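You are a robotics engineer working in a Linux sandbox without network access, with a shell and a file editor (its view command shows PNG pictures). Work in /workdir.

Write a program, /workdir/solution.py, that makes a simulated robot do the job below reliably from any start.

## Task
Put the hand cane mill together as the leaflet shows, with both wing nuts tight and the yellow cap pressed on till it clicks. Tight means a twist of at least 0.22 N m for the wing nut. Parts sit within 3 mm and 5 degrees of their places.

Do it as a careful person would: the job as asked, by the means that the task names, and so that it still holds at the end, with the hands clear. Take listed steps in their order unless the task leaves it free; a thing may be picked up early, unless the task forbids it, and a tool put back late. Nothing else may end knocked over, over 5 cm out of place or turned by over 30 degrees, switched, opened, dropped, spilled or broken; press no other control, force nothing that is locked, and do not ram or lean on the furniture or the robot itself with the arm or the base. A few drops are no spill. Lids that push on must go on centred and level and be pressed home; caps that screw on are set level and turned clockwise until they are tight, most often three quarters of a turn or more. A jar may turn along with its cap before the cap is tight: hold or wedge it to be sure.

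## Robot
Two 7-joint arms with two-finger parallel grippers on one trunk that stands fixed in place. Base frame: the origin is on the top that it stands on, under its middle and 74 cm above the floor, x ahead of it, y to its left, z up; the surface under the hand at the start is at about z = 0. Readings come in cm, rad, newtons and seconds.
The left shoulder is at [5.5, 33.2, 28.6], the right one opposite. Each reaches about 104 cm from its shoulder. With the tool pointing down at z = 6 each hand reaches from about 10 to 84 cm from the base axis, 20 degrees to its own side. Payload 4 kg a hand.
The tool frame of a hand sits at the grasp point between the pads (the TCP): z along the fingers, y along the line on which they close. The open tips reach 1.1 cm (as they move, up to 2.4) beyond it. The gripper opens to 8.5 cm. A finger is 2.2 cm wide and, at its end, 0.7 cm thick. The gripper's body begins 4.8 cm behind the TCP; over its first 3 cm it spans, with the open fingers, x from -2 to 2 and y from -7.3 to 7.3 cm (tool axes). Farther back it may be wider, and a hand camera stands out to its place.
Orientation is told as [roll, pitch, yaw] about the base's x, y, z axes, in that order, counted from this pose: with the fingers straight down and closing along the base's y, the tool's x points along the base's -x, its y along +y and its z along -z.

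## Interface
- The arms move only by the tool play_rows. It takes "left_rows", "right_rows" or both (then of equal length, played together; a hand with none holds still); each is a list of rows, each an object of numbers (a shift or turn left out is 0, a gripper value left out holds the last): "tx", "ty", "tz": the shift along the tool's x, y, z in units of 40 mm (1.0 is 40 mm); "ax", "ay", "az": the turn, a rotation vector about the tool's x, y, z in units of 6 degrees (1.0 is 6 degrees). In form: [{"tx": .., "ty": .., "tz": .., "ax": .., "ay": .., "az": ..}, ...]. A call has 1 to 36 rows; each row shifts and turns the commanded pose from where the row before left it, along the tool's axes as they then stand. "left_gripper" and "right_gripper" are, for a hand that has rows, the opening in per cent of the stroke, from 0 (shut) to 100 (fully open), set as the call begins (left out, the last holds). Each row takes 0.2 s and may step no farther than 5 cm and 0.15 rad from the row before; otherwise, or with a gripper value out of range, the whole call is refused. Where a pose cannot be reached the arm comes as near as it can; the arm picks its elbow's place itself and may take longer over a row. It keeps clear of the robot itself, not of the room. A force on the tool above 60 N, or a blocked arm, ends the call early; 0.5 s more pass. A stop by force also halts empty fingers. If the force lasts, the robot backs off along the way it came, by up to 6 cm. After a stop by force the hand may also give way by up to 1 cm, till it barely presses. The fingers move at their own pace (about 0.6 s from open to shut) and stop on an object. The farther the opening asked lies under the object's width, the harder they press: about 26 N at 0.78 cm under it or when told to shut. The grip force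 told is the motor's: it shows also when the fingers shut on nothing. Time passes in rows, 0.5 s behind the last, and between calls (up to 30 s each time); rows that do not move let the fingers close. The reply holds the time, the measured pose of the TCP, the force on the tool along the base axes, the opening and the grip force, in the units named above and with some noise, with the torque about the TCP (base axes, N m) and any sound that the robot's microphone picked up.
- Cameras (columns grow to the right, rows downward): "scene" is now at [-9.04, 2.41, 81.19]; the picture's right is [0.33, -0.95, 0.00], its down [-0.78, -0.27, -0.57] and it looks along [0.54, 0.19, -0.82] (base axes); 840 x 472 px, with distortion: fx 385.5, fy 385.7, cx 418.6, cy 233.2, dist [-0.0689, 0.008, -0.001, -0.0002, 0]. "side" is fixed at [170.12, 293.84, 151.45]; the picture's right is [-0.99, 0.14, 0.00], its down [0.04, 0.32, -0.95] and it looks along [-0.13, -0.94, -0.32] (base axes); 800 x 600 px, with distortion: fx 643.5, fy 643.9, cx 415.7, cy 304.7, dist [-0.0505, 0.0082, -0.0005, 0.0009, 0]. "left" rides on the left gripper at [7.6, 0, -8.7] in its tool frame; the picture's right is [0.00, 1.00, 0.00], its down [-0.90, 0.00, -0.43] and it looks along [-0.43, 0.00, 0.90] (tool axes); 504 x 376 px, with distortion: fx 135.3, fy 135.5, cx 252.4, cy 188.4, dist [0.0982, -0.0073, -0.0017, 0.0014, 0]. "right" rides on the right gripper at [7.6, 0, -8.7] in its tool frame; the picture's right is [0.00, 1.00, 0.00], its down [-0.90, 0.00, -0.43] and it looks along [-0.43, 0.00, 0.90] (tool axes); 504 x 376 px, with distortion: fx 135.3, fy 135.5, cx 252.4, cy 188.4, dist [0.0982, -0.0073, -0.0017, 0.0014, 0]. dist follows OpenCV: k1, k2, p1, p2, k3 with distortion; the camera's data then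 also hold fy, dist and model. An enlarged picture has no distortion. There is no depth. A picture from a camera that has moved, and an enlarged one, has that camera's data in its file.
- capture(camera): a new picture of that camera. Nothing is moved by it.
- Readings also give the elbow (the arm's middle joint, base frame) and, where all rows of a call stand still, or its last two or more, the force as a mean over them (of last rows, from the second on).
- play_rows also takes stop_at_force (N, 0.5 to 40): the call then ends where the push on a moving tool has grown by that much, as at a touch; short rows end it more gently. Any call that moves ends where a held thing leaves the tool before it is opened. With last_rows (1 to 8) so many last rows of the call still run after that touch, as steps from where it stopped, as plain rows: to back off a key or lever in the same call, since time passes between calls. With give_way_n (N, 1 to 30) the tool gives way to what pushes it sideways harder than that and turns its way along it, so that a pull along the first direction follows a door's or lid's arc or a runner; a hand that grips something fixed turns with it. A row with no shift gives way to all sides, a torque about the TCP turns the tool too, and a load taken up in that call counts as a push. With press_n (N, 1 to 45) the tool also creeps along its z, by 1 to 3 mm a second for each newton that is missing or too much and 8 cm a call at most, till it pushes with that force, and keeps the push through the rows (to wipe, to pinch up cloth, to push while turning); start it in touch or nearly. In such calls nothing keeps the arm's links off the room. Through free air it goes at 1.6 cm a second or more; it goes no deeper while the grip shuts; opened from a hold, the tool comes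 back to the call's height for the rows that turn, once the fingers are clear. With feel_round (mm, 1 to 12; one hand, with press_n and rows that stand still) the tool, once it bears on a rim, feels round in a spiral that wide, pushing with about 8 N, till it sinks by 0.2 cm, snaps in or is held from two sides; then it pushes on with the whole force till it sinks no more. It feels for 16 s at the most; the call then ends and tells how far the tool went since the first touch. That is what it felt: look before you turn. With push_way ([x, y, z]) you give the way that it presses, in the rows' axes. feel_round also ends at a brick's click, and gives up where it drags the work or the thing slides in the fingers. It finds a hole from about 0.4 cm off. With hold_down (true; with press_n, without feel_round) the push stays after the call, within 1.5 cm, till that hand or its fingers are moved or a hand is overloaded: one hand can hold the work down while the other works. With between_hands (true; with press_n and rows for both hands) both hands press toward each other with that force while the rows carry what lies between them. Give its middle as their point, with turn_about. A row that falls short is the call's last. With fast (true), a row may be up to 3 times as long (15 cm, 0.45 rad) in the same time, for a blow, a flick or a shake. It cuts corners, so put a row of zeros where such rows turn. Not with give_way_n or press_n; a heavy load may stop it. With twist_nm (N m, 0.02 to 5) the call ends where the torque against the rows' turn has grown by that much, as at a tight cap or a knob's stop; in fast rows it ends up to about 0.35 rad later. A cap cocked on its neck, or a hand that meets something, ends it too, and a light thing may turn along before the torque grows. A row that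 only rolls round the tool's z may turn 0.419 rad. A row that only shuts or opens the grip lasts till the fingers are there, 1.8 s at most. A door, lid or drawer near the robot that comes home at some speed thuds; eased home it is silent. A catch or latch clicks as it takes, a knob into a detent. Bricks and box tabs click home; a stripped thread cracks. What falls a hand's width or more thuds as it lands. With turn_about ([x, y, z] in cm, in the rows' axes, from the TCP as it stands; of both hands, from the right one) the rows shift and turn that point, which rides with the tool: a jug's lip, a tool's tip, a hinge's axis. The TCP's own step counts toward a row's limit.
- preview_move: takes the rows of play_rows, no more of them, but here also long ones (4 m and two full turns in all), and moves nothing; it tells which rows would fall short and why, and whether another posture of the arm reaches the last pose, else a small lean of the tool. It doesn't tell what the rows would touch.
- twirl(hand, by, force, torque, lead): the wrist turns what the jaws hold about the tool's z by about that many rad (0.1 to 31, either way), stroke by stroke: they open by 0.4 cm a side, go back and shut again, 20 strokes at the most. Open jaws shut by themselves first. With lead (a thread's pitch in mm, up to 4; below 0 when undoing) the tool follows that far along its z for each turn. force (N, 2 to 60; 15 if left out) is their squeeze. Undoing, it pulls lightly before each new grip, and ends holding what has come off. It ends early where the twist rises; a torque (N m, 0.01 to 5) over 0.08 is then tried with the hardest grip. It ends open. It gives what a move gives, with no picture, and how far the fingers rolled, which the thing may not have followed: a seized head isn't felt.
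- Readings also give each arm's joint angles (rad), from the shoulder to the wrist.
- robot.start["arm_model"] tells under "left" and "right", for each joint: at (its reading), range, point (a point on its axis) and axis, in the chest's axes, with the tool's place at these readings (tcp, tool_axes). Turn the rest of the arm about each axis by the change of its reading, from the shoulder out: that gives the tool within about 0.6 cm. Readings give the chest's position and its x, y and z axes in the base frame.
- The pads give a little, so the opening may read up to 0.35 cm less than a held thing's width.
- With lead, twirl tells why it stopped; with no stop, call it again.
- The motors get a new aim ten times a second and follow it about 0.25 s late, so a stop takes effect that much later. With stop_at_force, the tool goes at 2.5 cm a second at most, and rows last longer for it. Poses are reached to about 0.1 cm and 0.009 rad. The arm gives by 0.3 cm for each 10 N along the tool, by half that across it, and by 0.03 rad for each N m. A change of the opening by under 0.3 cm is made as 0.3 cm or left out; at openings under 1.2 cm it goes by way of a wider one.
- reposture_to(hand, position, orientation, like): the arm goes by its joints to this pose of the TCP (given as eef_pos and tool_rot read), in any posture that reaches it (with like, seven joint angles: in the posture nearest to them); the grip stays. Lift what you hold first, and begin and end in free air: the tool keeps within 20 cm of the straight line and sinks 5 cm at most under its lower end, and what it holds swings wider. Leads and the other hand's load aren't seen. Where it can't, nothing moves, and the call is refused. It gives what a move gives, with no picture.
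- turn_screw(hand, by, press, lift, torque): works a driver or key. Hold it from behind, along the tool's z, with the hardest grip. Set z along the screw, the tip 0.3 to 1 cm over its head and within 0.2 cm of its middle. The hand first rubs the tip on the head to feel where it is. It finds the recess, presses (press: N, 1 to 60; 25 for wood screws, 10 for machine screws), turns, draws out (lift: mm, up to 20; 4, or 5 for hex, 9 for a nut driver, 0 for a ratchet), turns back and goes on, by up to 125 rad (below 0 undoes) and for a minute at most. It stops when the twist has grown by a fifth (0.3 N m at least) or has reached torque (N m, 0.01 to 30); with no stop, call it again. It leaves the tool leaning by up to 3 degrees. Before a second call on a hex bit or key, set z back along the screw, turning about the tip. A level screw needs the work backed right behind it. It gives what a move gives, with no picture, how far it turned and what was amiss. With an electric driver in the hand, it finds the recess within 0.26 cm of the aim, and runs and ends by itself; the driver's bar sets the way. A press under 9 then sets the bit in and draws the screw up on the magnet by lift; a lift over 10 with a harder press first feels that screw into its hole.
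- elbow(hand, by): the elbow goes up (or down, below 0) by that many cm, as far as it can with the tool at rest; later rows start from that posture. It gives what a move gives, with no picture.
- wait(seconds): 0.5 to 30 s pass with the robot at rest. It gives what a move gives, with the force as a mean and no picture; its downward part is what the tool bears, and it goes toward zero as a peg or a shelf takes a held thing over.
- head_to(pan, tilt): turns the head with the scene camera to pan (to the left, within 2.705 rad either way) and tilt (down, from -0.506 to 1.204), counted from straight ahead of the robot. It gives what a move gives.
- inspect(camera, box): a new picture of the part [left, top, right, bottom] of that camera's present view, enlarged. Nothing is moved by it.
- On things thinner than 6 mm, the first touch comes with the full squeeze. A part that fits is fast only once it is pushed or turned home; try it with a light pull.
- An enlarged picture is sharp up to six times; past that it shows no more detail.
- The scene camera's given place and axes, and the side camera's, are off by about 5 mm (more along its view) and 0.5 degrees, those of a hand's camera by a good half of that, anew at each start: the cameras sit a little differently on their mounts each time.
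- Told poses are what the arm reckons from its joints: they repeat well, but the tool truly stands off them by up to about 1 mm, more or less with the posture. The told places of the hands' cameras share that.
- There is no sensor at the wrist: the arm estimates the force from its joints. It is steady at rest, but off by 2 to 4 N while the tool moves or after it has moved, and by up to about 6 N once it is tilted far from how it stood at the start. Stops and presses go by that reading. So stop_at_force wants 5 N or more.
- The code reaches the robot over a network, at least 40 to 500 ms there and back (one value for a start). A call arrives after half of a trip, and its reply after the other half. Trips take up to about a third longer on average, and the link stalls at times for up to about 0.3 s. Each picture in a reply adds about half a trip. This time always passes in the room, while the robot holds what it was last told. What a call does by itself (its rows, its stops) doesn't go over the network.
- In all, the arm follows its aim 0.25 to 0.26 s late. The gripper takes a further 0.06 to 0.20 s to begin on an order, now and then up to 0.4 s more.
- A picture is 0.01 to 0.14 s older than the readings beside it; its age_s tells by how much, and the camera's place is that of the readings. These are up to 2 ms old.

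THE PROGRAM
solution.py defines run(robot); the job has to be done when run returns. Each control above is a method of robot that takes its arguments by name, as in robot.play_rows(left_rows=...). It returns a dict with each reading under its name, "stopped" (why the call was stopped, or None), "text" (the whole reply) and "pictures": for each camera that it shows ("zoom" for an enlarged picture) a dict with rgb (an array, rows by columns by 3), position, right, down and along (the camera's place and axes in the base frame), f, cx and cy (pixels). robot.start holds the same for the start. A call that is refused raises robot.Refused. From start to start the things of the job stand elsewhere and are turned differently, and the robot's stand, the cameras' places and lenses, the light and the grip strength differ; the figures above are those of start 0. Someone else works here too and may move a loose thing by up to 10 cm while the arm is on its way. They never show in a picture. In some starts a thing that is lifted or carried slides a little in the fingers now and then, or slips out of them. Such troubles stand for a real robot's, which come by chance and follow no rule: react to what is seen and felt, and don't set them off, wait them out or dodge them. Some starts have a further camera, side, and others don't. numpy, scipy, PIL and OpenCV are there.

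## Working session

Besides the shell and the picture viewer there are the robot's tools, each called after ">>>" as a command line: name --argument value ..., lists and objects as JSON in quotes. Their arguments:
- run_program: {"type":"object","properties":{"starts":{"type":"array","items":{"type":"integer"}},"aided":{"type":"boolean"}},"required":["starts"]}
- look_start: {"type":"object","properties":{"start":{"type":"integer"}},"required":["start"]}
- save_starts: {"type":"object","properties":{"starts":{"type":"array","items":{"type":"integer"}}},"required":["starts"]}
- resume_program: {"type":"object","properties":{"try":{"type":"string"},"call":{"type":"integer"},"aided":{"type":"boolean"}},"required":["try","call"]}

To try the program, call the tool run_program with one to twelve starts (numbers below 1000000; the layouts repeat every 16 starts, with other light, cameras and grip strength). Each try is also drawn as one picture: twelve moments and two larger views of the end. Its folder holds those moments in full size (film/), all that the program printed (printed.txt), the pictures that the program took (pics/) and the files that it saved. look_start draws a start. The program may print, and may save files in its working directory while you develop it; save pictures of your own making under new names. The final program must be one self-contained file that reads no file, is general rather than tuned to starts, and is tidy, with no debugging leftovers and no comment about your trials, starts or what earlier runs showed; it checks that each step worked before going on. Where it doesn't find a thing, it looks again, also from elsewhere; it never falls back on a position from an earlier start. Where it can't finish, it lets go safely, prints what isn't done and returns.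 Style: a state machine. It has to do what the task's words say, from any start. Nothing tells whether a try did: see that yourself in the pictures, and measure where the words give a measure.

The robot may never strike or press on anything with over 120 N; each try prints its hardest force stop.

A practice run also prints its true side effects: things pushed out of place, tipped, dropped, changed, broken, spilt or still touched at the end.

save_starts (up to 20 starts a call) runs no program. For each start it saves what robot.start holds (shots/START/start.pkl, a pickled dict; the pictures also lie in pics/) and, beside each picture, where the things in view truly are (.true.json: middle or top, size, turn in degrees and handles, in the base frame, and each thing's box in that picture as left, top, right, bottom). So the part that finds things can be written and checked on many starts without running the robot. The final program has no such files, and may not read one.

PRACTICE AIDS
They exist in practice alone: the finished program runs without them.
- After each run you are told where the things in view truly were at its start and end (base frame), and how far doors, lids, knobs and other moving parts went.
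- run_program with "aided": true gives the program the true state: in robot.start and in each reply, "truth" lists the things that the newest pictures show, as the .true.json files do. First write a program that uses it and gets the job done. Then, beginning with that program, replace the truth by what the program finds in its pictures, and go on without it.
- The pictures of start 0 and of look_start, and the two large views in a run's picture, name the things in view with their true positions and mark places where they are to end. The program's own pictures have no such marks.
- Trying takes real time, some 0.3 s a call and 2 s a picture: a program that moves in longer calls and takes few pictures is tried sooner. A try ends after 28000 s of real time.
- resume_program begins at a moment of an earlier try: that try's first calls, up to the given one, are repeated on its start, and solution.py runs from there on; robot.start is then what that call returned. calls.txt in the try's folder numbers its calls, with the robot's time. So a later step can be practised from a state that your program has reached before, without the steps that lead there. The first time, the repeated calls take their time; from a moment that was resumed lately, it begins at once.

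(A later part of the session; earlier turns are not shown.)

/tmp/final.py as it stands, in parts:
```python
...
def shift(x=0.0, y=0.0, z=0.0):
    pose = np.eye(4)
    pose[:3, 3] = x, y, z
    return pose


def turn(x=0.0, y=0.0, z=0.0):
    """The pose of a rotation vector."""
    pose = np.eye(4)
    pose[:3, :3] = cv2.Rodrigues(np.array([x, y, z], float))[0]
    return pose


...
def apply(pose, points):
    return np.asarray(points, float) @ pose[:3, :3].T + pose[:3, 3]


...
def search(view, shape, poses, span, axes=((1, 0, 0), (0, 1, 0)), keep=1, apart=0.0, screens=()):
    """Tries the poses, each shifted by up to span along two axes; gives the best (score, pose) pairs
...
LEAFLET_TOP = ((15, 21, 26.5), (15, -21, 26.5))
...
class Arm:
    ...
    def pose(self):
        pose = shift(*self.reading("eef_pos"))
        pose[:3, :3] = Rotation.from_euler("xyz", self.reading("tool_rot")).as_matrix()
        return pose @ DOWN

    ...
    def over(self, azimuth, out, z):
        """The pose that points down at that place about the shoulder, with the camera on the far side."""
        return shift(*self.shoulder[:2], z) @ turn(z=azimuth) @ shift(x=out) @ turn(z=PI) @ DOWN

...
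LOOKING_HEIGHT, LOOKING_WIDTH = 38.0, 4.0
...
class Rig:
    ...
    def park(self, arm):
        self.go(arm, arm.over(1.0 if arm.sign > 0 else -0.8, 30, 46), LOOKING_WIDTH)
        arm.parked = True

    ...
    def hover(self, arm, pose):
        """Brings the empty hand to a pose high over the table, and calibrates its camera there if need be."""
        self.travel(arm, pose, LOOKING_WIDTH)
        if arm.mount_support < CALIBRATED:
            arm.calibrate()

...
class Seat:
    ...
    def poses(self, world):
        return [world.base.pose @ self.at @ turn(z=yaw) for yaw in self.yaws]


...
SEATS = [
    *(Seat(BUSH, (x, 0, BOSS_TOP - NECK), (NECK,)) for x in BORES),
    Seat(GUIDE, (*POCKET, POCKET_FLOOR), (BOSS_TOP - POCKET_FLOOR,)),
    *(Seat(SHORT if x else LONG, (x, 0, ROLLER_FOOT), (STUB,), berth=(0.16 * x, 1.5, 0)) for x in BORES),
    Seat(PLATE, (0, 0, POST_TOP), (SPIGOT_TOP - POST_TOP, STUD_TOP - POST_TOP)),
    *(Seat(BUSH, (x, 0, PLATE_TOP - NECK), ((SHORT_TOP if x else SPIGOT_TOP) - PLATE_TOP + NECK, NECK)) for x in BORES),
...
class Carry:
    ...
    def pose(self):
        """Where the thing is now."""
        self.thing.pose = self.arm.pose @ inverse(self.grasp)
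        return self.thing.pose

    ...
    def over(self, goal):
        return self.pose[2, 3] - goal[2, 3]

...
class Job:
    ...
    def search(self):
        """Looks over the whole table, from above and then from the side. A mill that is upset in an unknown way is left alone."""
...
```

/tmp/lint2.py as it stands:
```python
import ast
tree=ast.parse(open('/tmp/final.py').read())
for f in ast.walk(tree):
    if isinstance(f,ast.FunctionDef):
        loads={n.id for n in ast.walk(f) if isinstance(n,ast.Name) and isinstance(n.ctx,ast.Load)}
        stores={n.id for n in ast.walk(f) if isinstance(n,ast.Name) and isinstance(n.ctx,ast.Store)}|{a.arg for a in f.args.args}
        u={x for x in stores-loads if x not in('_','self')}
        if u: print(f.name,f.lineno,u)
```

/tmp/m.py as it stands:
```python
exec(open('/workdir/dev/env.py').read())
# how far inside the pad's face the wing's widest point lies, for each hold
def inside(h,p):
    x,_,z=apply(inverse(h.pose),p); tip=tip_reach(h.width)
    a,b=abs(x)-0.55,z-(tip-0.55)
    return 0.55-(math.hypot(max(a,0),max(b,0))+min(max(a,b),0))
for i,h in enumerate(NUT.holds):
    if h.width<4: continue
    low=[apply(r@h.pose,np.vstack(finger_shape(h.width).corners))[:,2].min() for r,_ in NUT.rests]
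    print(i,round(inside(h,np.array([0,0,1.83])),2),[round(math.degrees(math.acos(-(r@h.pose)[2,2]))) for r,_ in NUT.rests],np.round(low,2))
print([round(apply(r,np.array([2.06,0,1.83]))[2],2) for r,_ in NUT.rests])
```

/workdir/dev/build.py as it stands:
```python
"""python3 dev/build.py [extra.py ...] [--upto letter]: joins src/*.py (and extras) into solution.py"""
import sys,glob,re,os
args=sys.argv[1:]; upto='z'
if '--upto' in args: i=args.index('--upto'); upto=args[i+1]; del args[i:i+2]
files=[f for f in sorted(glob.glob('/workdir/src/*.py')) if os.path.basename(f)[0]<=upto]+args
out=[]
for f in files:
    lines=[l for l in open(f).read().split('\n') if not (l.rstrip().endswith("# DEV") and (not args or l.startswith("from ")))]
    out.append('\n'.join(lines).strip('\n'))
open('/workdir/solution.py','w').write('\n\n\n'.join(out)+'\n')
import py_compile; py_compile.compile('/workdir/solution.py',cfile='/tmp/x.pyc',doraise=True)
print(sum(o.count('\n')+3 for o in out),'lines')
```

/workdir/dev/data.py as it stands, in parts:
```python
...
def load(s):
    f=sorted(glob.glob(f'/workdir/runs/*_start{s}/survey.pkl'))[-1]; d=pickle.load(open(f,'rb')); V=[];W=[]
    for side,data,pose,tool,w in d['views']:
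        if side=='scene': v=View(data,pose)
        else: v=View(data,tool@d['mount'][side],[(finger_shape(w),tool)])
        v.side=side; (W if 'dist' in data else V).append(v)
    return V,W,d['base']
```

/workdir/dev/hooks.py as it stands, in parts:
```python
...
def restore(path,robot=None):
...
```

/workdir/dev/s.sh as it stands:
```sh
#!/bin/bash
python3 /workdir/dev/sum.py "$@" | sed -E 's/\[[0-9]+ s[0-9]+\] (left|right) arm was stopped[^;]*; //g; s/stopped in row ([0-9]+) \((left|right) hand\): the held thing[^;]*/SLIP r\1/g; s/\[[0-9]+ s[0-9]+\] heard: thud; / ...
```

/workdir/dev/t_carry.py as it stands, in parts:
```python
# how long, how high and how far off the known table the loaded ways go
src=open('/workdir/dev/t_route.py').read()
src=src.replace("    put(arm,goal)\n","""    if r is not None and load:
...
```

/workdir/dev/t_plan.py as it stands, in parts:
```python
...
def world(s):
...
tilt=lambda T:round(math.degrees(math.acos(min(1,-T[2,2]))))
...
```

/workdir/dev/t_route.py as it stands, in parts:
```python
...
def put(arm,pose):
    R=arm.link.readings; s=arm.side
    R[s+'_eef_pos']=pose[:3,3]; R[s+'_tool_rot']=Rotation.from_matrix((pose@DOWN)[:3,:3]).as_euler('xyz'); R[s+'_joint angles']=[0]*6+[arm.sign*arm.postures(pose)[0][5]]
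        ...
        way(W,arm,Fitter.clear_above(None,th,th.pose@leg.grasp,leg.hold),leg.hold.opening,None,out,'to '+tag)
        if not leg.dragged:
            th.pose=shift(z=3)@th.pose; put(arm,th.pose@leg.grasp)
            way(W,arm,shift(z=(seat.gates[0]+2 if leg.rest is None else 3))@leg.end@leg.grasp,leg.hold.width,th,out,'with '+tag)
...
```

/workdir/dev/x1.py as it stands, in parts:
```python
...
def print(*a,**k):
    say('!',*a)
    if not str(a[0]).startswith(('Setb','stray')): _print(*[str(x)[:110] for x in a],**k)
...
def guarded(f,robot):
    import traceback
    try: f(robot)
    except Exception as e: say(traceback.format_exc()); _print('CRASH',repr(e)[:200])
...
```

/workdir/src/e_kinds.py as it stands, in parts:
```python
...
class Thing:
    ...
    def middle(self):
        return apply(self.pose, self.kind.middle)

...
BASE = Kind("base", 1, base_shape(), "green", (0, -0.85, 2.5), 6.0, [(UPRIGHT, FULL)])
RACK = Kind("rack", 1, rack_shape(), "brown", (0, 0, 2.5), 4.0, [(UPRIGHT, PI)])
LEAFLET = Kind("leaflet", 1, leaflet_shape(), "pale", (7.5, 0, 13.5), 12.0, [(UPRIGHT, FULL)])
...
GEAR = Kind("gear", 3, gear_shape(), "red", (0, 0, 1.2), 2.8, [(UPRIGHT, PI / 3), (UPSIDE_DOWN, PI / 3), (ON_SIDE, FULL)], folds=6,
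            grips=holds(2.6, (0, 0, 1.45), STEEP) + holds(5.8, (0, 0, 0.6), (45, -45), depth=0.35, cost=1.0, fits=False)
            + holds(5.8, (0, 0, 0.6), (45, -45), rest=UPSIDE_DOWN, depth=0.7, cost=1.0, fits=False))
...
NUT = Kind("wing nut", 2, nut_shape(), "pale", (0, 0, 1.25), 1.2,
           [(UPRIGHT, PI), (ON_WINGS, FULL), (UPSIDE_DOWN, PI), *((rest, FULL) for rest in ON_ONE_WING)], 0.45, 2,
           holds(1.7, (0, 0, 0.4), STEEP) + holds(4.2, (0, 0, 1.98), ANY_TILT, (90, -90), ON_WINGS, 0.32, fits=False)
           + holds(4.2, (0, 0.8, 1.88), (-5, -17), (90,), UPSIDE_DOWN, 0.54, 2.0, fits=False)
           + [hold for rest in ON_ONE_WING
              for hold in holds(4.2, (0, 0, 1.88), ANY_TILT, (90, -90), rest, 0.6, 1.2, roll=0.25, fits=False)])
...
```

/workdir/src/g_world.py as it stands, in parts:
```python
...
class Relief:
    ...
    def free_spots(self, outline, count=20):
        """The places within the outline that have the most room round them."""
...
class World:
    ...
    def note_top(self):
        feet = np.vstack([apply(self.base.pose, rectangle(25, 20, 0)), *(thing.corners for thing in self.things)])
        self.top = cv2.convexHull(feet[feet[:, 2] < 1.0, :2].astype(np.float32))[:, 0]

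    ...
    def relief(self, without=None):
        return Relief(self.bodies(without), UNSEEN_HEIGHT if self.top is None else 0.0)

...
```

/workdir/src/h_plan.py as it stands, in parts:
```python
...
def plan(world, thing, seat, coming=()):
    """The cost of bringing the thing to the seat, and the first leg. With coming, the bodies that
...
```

```bash
cd /workdir; sed -i 's/holds(4.2, (0, 0.8, 1.88), (-5, -17), (90,), UPSIDE_DOWN, 0.54,/holds(4.2, (0, 0.76, 1.88), (-5, -15), (90,), UPSIDE_DOWN, 0.49,/' src/e_kinds.py; python3 /tmp/m.py | sed -n 17,18p
cat > /tmp/n.py <<'E'
src=open('/workdir/dev/t_route.py').read()
src=src.replace("        if not leg.dragged:\n","""        if len(W.seated)>=15: print(cost,th.kind.name,th.middle.round(1),arm.side,tilt(th.pose@leg.grasp),leg.dragged,leg.rest,out[-1:])
        if out and out[-1].startswith('NOWAY'): out[-1]='shunned'; W.shunned.append(th.pose@leg.grasp); put(arm,park(arm)); continue
        if not leg.dragged:
""")
import sys; sys.argv=['x','5']; exec(src)
E
python3 /tmp/n.py
cat > /tmp/u.py <<'E'
exec(open('/workdir/dev/t_plan.py').read().split("if __name__")[0])
rng=np.random.default_rng(1)
for s in (5,6,9,0):
    W=world(s)
    for seat in SEATS[:11]:
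        t=[t for t in W.loose if t.kind is seat.kind][0]; W.loose.remove(t); t.pose=seat.poses(W)[0]; W.seated[seat]=t
    nut=[t for t in W.loose if t.kind is NUT][0]; out=[]
    for p in W.relief(nut).free_spots(W.top)[:12:2]:
        nut.pose,nut.rest=shift(*p)@turn(z=rng.uniform(0,6.28))@NUT.rests[2][0],2
        c,leg=plan(W,nut,SEATS[11]); out.append(f'{c:.0f}({tilt(nut.pose@leg.grasp)}>{tilt(leg.end@leg.grasp)} r{leg.rest}{"D"*leg.dragged} w{leg.hold.width})')
    print(s,*out)
E
python3 /tmp/u.py
```

```text
21 0.35 [175, 62, 5, 80, 80] [-3.82  0.15  0.13 -0.82 -0.82]
22 0.24 [165, 52, 15, 70, 70] [-4.08  0.16  0.15 -0.3  -0.3 ]
7.376740155429055 gear [31.7 34.8  1.2] right 20 False 0 ['NOWAY to gear15']
8.32948245673943 gear [31.7 34.8  1.2] right 20 False 0 ['close to gear15 [4.5 4.5 2.6 -10.4] m-0.10']
0.5448268884509039 gear [54.8 -1.6  1.2] left 20 False None ['close to gear15 [4.5 4.5 2.6 -10.4] m-0.10']
0.963311880304581 crank [37.1 64.   1.4] left 0 False None ['close to gear15 [4.5 4.5 2.6 -10.4] m-0.10']
4.6869574354867645 cap [22.2 59.9  1.1] left 20 False 0 ['close to gear15 [4.5 4.5 2.6 -10.4] m-0.10']
0.3000518837721433 cap [53.8 49.2  1.1] left 0 False None ['close to gear15 [4.5 4.5 2.6 -10.4] m-0.10']
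5 25 shunned; close to gear15 [4.5 4.5 2.6 -10.4] m-0.10
5 17(15>52 r1 w4.2) 19(15>52 r1 w4.2) 17(15>52 r1 w4.2) 17(15>52 r1 w4.2) 17(15>52 r1 w4.2) 19(5>62 r1 w4.2)
6 20(15>52 r1 w4.2) inf(180>0 rNone w1.7) 20(15>52 r1 w4.2) 30(40>40 r2D w1.8) 20(15>52 r1 w4.2) 18(15>52 r1 w4.2)
9 17(15>52 r1 w4.2) 19(5>62 r1 w4.2) 17(15>52 r1 w4.2) 18(5>62 r1 w4.2) 18(15>52 r1 w4.2) 17(15>52 r1 w4.2)
0 17(15>52 r1 w4.2) 18(15>52 r1 w4.2) 19(5>62 r1 w4.2) 17(15>52 r1 w4.2) 18(15>52 r1 w4.2) 17(5>62 r1 w4.2)
```

```bash
cd /workdir; sed -i 's/holds(4.2, (0, 0.76, 1.88), (-5, -15), (90,), UPSIDE_DOWN/holds(4.2, (0, 0.76, 1.88), (5, -5, 15, -15), (90, -90), UPSIDE_DOWN/' src/e_kinds.py; python3 /tmp/m.py | sed -n 17,24p; sed -i 's/out.append(f.{c:.0f}(/out.append(f'"'"'{p.round()}{c:.0f}(/' /tmp/u.py; python3 /tmp/u.py; cat dev/r.py
```

```text
21 0.29 [175, 72, 5, 90, 90] [-3.82  0.21  0.13 -1.34 -1.34]
22 0.35 [175, 62, 5, 80, 80] [-3.82  0.15  0.13 -0.82 -0.82]
23 0.35 [175, 62, 5, 80, 80] [-3.82  0.15  0.13 -0.82 -0.82]
24 0.29 [175, 72, 5, 90, 90] [-3.82  0.21  0.13 -1.34 -1.34]
25 0.19 [165, 82, 15, 99, 99] [-4.08 -0.01  0.15 -2.13 -2.13]
26 0.24 [165, 52, 15, 70, 70] [-4.08  0.16  0.15 -0.3  -0.3 ]
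27 0.24 [165, 52, 15, 70, 70] [-4.08  0.16  0.15 -0.3  -0.3 ]
28 0.19 [165, 82, 15, 99, 99] [-4.08 -0.01  0.15 -2.13 -2.13]
5 [55. -2.]17(15>52 r1 w4.2) [23. 24.]19(15>52 r1 w4.2) [58. 27.]17(15>52 r1 w4.2) [57. 12.]17(15>52 r1 w4.2) [56. 44.]17(15>52 r1 w4.2) [26. 69.]19(5>62 r1 w4.2)
6 [34. -2.]20(15>52 r1 w4.2) [ 4. 17.]inf(180>0 rNone w1.7) [37. 26.]20(15>52 r1 w4.2) [ 3. 47.]30(40>40 r2D w1.8) [ 29. -12.]20(15>52 r1 w4.2) [28. 77.]18(15>52 r1 w4.2)
9 [40. 61.]17(15>52 r1 w4.2) [24. 11.]19(5>62 r1 w4.2) [57. 24.]17(15>52 r1 w4.2) [ 23. -17.]18(5>62 r1 w4.2) [28. 63.]18(15>52 r1 w4.2) [ 48. -11.]17(15>52 r1 w4.2)
0 [53. -8.]17(15>52 r1 w4.2) [28. 74.]18(15>52 r1 w4.2) [24. 19.]19(5>62 r1 w4.2) [57. 14.]17(15>52 r1 w4.2) [25. 63.]18(15>52 r1 w4.2) [ 42. -12.]17(5>62 r1 w4.2)
_save,_count=save_job,[0]
def save_job(job):
    _save(job); _count[0]+=1
    if _count[0]>LIMIT: raise StopIteration('limit')
def run(robot):
    def f(robot):
        job=resume(JOB,robot); job.run(job.choose)
    guarded(f,robot)
```

```bash
cd /workdir; W=$(python3 - <<'E'
import glob
print([f for d in sorted(glob.glob('/workdir/runs/*_start*')) if int(d.split('start')[-1])%16==5 for f in (glob.glob(d+'/world.pkl') or sorted(glob.glob(d+'/0[345]?_views.pkl'))[:1])][-1])
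E
); echo $W; cat > dev/x117.py <<E
def run(robot):
    def f(robot):
        st=pickle.load(open('/workdir/shots/5/start.pkl','rb'))
        robot.start.setdefault('arm_model',st['arm_model']); robot.start['pictures']={**st['pictures'],**{k:v for k,v in robot.start.get('pictures',{}).items() if k!='zoom'}}
        for k,v in st.items(): robot.start.setdefault(k,v)
        robot.start.update({k:v for k,v in robot.wait(seconds=0.5).items() if k!='pictures'})
        job=Job(robot); W=job.world
        for t in restore('$W')[0]:
            if t.kind in(BASE,RACK,LEAFLET): setattr(W,t.kind.name,t)
            else: W.loose.append(t)
        W.note_top()
        for a in W.arms: a.fence=apply(W.leaflet.pose,LEAFLET_TOP)
        for seat in SEATS[:12]:
            t=[t for t in W.loose if t.kind is seat.kind][0]; W.loose.remove(t); t.pose=seat.poses(W)[0]; t.rest=0; W.seated[seat]=t
        W.loose=[t for t in W.loose if t.kind is not NUT]
        for t in W.loose:
            if t.kind is GEAR and t.middle[0]<35: t.pose=shift(55.3,49.8)@turn(z=math.radians(-153))
        W.arms[0].parked=True
        job.rig.hover(W.arms[1],W.arms[1].over(0.6,45,LOOKING_HEIGHT)); job.rig.hover(W.arms[0],W.arms[0].over(-0.6,35,LOOKING_HEIGHT))
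        job.near=np.array([62,27,0.]); job.run(job.seek)
    guarded(f,robot)
E
python3 dev/build.py dev/hooks.py dev/x1.py dev/x117.py
```

```text
/workdir/runs/054_start69/054_views.pkl
2283 lines
```

>>> resume_program --try "069_start117" --call 420

```text
start 117: the program ran to its end; ended at 1754 s after 265 calls; force stops 0; side effects: none; picture: runs/072_start117/film.png
truly, at the start (base frame, cm): flanged bush middle [61.4, -5.0, 1.3], turned 93.0 degrees; flanged bush middle [31.0, 21.1, 1.3], turned -146.0 degrees; flanged bush middle [62.8, 28.7, 1.3], turned -120.0 degrees; flanged bush middle [48.5, 5.2, 1.3], turned -77.0 degrees; flanged bush middle [50.4, 22.5, 1.3], turned 51.0 degrees; flanged bush middle [57.7, 5.4, 1.3], turned -141.0 degrees; short-shaft roller middle [45.5, -29.6, 2.6], turned 7.0 degrees; gear middle [43.7, 45.3, 1.2], turned 43.0 degrees; long-shaft roller middle [25.2, 7.4, 9.4], turned 86.0 degrees; gear middle [31.8, 34.8, 1.2], turned -89.0 degrees; short-shaft roller middle [54.5, -10.1, 7.7], turned -21.0 degrees; gear middle [53.9, 74.1, 1.2], turned -67.0 degrees; bearing plate middle [56.5, 25.0, 0.7], turned 90.0 degrees; crank middle [36.8, 65.0, 3.9], turned 111.0 degrees; cane guide middle [47.2, 56.0, 4.5], turned -154.0 degrees; wing nut middle [32.9, 76.9, 0.7], turned -106.0 degrees
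truly, at the end (base frame, cm): flanged bush middle [39.9, 25.1, 15.6], turned -23.0 degrees; flanged bush middle [40.0, 30.6, 15.6], turned -67.0 degrees; flanged bush middle [40.0, 19.5, 4.6], turned 45.0 degrees; flanged bush middle [40.0, 30.5, 4.6], turned -3.0 degrees; flanged bush middle [40.1, 19.5, 15.6], turned 22.0 degrees; flanged bush middle [40.0, 25.0, 4.6], turned -109.0 degrees; short-shaft roller middle [39.9, 30.5, 11.5], turned 179.0 degrees; gear middle [39.9, 30.5, 18.0], turned 54.0 degrees; long-shaft roller middle [39.9, 25.1, 13.2], turned -143.0 degrees; gear middle [40.0, 19.6, 18.0], turned -174.0 degrees; short-shaft roller middle [40.0, 19.6, 11.5], turned 14.0 degrees; gear middle [39.9, 25.1, 18.0], turned 162.0 degrees; bearing plate middle [40.0, 25.0, 14.9], turned 90.0 degrees; crank middle [39.1, 30.8, 22.8], turned 97.0 degrees; cane guide middle [44.5, 22.3, 7.7], turned -90.0 degrees; wing nut middle [40.0, 37.5, 16.9], turned 97.0 degrees
The mill is put together.
```

```bash
cd /workdir; python3 dev/build.py; grep -v " review \| sits \| elbow \| line \| lower " runs/072_start117/log.txt | cut -c1-170 | head -50; dev/s.sh 072
```

```text
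2162 lines
11 seek 0.00 [62.0 27.0 .00] []
11 CHOOSE 12 wing nut 17.12 ('wing nut', '[63.2 26.1 1.3]', 'left', False, 15, 2, 1) 1122.00
14 sight 0.76 [.02 .00 .00 -.00 -.00 .53]
15 down [-.11 -.05 -.08 -.56 .43 -.06]
18 check 0.78 [.02 -.05 -.10 -.28 -.72 1.9] 4.20 1.50
22 check 0.79 [-.05 -.00 .05 -.58 .36 -.85] 4.20 2.70
30 sight 0.74 [-.02 -.07 .00 .00 .00 -.04]
30 CHOOSE 12 wing nut 8.22 ('wing nut', '[57.6 26.7 .73]', 'right', False, 47, 1, 0) 1163.50
35 sight 0.76 [.02 -.05 .00 -.00 .00 1.0]
36 down [.05 .06 .02 -.03 .14 -.30]
39 check 0.78 [-.02 -.00 -.02 -.62 -.46 -.35] 4.20 -0.40
43 check 0.79 [.01 -.00 -.01 .05 -.39 -.54] 4.20 1.60
48 sight 0.73 [-.02 .01 .00 .00 -.00 .46]
48 CHOOSE 12 wing nut 0.60 ('wing nut', '[57.6 26.8 1.2]', 'left', False, 0, 0, None) 1211.00
53 sight 0.85 [.01 .05 .00 -.00 .00 -.61]
54 down [.02 -.05 -.08 .20 .10 .31]
57 check 0.80 [-.02 .03 .01 -.14 -.49 -.47] 1.68 1.40
60 check 0.83 [.01 .00 -.01 .31 1.6 -.09] 1.68 1.60
60 aim 0.74 [.04 .00 -.02 .00 -.00 .17]
60 stud 0.72 [.02 -.05 .00 .00 .00 .00]
68 stroke None 3.15 1.00 1.56 [-.02 -.04 .04] [-1.7 -1.0 1.2]
79 pull stopped in row 3 (left hand): the force on the tool changed by as much as was asked; the c [.00 .00 .05 -.35 -.20 .00] [-2.3 .30 3.4]
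124 stroke stopped in row 6 (left hand): the torque grew by the amount  0.62 6.10 1.56 [-.03 .05 .06] [-1.2 2.0 .20]
128 stroke stopped in row 3 (left hand): the torque grew by the amount  0.16 6.12 1.56 [-.03 .08 -.03] [-1.9 2.0 1.7]
131 CHOOSE 13 gear 1.84 ('gear', '[53.8 74.0 1.2]', 'left', False, 20, 0, None) 1442.90
134 sight 0.90 [.09 -.01 .00 -.00 .00 41.8]
135 down [.02 .04 -.09 .70 -.16 .67]
138 check 0.80 [-.02 -.08 -.02 -.08 -.01 -.42] 2.27 -3.70
139 * 1469.5 heard: thud
139 * 1469.5 stopped in row 8 (left hand): the held thing left the tool; the commanded pose is now the measured one
! Setback: the left arm was stopped in row 8 (left hand): the held thing left the tool; the commanded pose is now the measured one
146 seek 0.00 [55.3 59.5 .00] []
146 CHOOSE 13 gear 1.85 ('gear', '[56.3 64.4 1.2]', 'left', False, 20, 0, None) 1481.30
149 sight 0.89 [.02 -.05 .00 -.00 -.00 .11]
150 down [-.02 -.01 -.00 -.13 .32 -.05]
153 check 0.86 [-.07 .02 -.02 -.18 -.41 -.45] 2.27 -4.10
156 check 0.81 [-.01 -.00 .02 -.06 .16 -.08] 2.27 -0.30
156 aim 0.84 [.03 .01 .01 .00 -.00 .29]
164 CHOOSE 14 gear 0.54 ('gear', '[55.3 49.8 1.2]', 'left', False, 20, 0, None) 1521.20
167 sight 0.51 [.02 -.05 .00 .00 .00 -1.4]
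167 other 0.86 0 [.02 -.05 .00 .00 -.00 -283.2]
! Setback: the gear lies another way
167 CHOOSE 14 gear 0.54 ('gear', '[55.3 49.7 1.2]', 'left', False, 20, 0, None) 1535.40
170 sight 0.90 [-.03 .01 .00 -.00 .00 20.8]
171 down [-.02 -.07 .03 .35 -.04 .04]
174 check 0.84 [.02 .02 -.05 -.13 .05 -.16] 2.27 -1.30
177 check 0.84 [.01 -.00 -.00 .09 .02 -.02] 2.27 -2.50
177 aim 0.75 [.06 .05 .04 .00 .00 .22]
183 CHOOSE 15 gear 0.54 ('gear', '[43.6 45.3 1.2]', 'left', False, 20, 0, None) 1572.80
186 sight 0.91 [.04 -.03 .00 -.00 .00 -.17]
072_start117 calls 262 t1696.40: [139 s13] SLIP r8; [167 s14] gear lies another way; [262 s17] The mill is put together.
```

```bash
cd /workdir; python3 - <<'E'
import glob,re,collections
S=collections.defaultdict(list)
for f in sorted(glob.glob('/workdir/runs/0[3-7]*/log.txt')):
    kind=None; n=0
    for l in open(f).read().splitlines():
        if ' CHOOSE ' in l:
            m=re.search(r"\('([a-z ]+)', '.*', '(\w+)', (\w+), (\d+), (\w+), (\w+)\)",l); kind=m and m.group(1); info=m and (m.group(4),m.group(5),m.group(6)); n=0
        elif ' check ' in l and kind and 'roller' in kind:
            v=[float(x) for x in re.search(r'\[(.*)\]',l).group(1).split()]; n+=1
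            if abs(v[2])>0.3 or abs(v[0])>0.3: print(f.split('/')[3],l.split()[0],kind,info,n,l.split()[2],v[0],v[2],v[4])
        elif kind and 'roller' in kind and l.startswith('! Setback') and 'left the tool' in l and n: print(f.split('/')[3],'SLIP',kind,info,n,re.search(r'row \d+',l).group()); n=0; S[f]=1; lost=f
        if ' CHOOSE ' in l and S.get(f)==1: print('     next',l[l.index('('):].strip()[:70] if '(' in l else l); S[f]=0
E
```

```text
034_start0 160 short roller ('25', '1', '0') 1 0.57 -0.51 1.8 -3.2
034_start11 113 long roller ('45', '1', 'None') 2 0.45 0.18 1.2 16.5
034_start11 119 long roller ('45', '1', 'None') 3 0.47 0.71 -0.93 -17.9
034_start11 302 short roller ('25', '1', '0') 7 0.63 -0.07 -0.69 -13.8
034_start11 307 short roller ('25', '1', '0') 8 0.68 -0.09 1.2 18.7
034_start11 328 short roller ('25', '1', '0') 3 0.68 -0.34 -0.64 -23.3
034_start4 235 short roller ('70', '1', 'None') 2 0.80 0.3 0.51 2.1
038_start0 210 short roller ('0', '0', 'None') 1 0.71 -0.34 0.42 0.3
038_start4 177 short roller ('70', '1', 'None') 1 0.79 -0.06 0.49 -24.1
038_start4 188 short roller ('70', '1', 'None') 2 0.77 0.58 -0.82 -9.8
038_start8 187 short roller ('70', '1', 'None') 1 0.80 -0.18 0.5 -23.4
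038_start8 189 short roller ('70', '1', 'None') 2 0.80 0.33 -0.87 12.8
039_start18 203 short roller ('0', '0', 'None') 2 0.85 -0.02 0.62 -4.7
039_start19 212 short roller ('20', '0', 'None') 2 0.86 0.03 -0.45 -3.0
039_start21 207 short roller ('0', '0', 'None') 2 0.84 0.01 0.68 -0.56
043_start24 SLIP short roller ('0', '0', 'None') 1 row 8
     next ('short roller', '[51.0 -8.3 7.7]', 'left', False, 0, 0, None) 421.60
043_start28 146 short roller ('0', '0', 'None') 2 0.80 0.04 0.43 -1.6
043_start31 172 short roller ('20', '0', 'None') 2 0.84 0.2 0.35 0.74
045_start20 160 short roller ('0', '0', 'None') 2 0.85 -0.0 0.38 -1.1
045_start37 167 long roller ('0', '0', 'None') 2 0.84 0.05 0.46 -1.7
045_start37 SLIP short roller ('0', '0', 'None') 1 row 11
     next ('short roller', '[51.1 11.3 2.6]', 'left', True, 0, 1, 1) 433.30
045_start39 141 long roller ('0', '0', 'None') 2 0.74 0.05 0.7 -2.6
050_start40 SLIP short roller ('0', '0', 'None') 1 row 6
     next ('short roller', '[50.6 -7.9 7.7]', 'left', False, 0, 0, None) 454.60
050_start40 205 short roller ('0', '1', '1') 1 0.79 -0.39 2.2 -22.4
050_start40 SLIP short roller ('0', '1', '1') 1 row 3
     next ('short roller', '[28.5 21.0 2.6]', 'right', False, 0, 1, 1) 549.80
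050_start40 SLIP short roller ('0', '1', '1') 1 row 5
     next ('short roller', '[28.9 22.6 2.6]', 'right', False, 0, 1, 1) 603.70
050_start41 133 long roller ('0', '0', 'None') 2 0.83 0.03 0.6 -0.63
050_start41 182 short roller ('0', '0', 'None') 2 0.86 -0.02 0.49 -0.22
050_start45 SLIP long roller ('0', '0', 'None') 1 row 6
     next ('long roller', '[51.3 -30.2 7.7]', 'right', False, 0, 0, None) 385.40
050_start46 SLIP short roller ('20', '0', 'None') 1 row 4
     next ('short roller', '[36.2 -25.2 7.7]', 'left', False, 20, 0, None) 427.9
050_start46 194 short roller ('20', '0', 'None') 2 0.76 -0.2 0.47 5.8
052_start53 SLIP short roller ('0', '0', 'None') 1 row 10
     next ('short roller', '[45.6 -29.6 2.6]', 'right', False, 25, 1, 0) 462.20
053_start58 151 short roller ('0', '0', 'None') 2 0.82 0.02 0.45 -0.14
053_start59 204 short roller ('35', '1', '0') 2 0.86 -0.27 0.54 2.4
053_start60 165 short roller ('0', '0', 'None') 2 0.85 0.06 0.77 -4.8
053_start61 192 short roller ('35', '1', '0') 2 0.79 -0.18 0.58 1.8
054_start61 202 short roller ('35', '1', '0') 2 0.76 0.1 0.34 0.43
054_start64 195 short roller ('25', '1', '0') 2 0.79 0.34 0.23 -2.1
054_start69 SLIP long roller ('0', '0', 'None') 1 row 8
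     next ('long roller', '[24.1 21.8 2.6]', 'right', False, 25, 1, None) 346.10
054_start69 171 short roller ('0', '0', 'None') 2 0.88 0.01 0.38 -0.41
```

```bash
cd /workdir; python3 dev/build.py; cp solution.py /tmp/final.py; python3 /tmp/lint2.py; python3 /tmp/lint.py | grep -v "unused local"; diff dev/final_069.py solution.py; cp solution.py dev/final_073.py; grep -n "DEV\|say(\|log(\|open(\|pickle" solution.py | head
```

```text
2162 lines
undefined set()
unused globals {'run'}
unread attrs set()
triple blanks []
888c888
<            + holds(4.2, (0, 0, 1.88), (34, -34), (90,), UPSIDE_DOWN, 0.45, 2.0, 1.0, fits=False)
---
>            + holds(4.2, (0, 0.76, 1.88), (5, -5, 15, -15), (90, -90), UPSIDE_DOWN, 0.49, 2.0, fits=False)
1159,1160c1159,1161
<     def on_top(self, points):
<         return all(cv2.pointPolygonTest(self.top, (float(x), float(y)), False) > 0 for x, y, _ in points)
---
>     def overhang(self, points):
>         """The sum of the distances by which the points lie outside what is known to be table."""
>         return sum(max(0.0, -cv2.pointPolygonTest(self.top, (float(x), float(y)), True)) for x, y, _ in points)
1213a1215,1216
>                 if load:
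>                     cost += self.overhang((poses @ inverse(load.grasp))[:, :3, 3])
1221a1225
> DETOUR = 0.006  # the cost of each cm by which a way gets longer
1271c1275
<     stops = [(pose, rest) for (pose, rest), free in zip(stops, clear) if free and world.on_top(apply(pose, kind.cloud[::10]))]
---
>     stops = [(pose, rest) for (pose, rest), free in zip(stops, clear) if free and not world.overhang(apply(pose, kind.cloud[::10]))]
1347c1351,1353
<         standing = hold_costs(world, then, kind, [pose for pose, _ in stops])
---
>         places = np.array([pose for pose, _ in stops])
>         lengths = sum(np.linalg.norm((places - pose)[:, :2, 3], axis=1) for pose in (thing.pose, ends[0][0]))
>         standing = hold_costs(world, then, kind, places) + DETOUR * (lengths - lengths.min())[:, None, None, None]
1372a1379
>     costs += 2 * DETOUR * np.linalg.norm((ends - carry.pose)[..., :2, 3], axis=-1)
904:    logs = np.log(cv2.GaussianBlur(view.smooth, (0, 0), 1.0) + 4)
```

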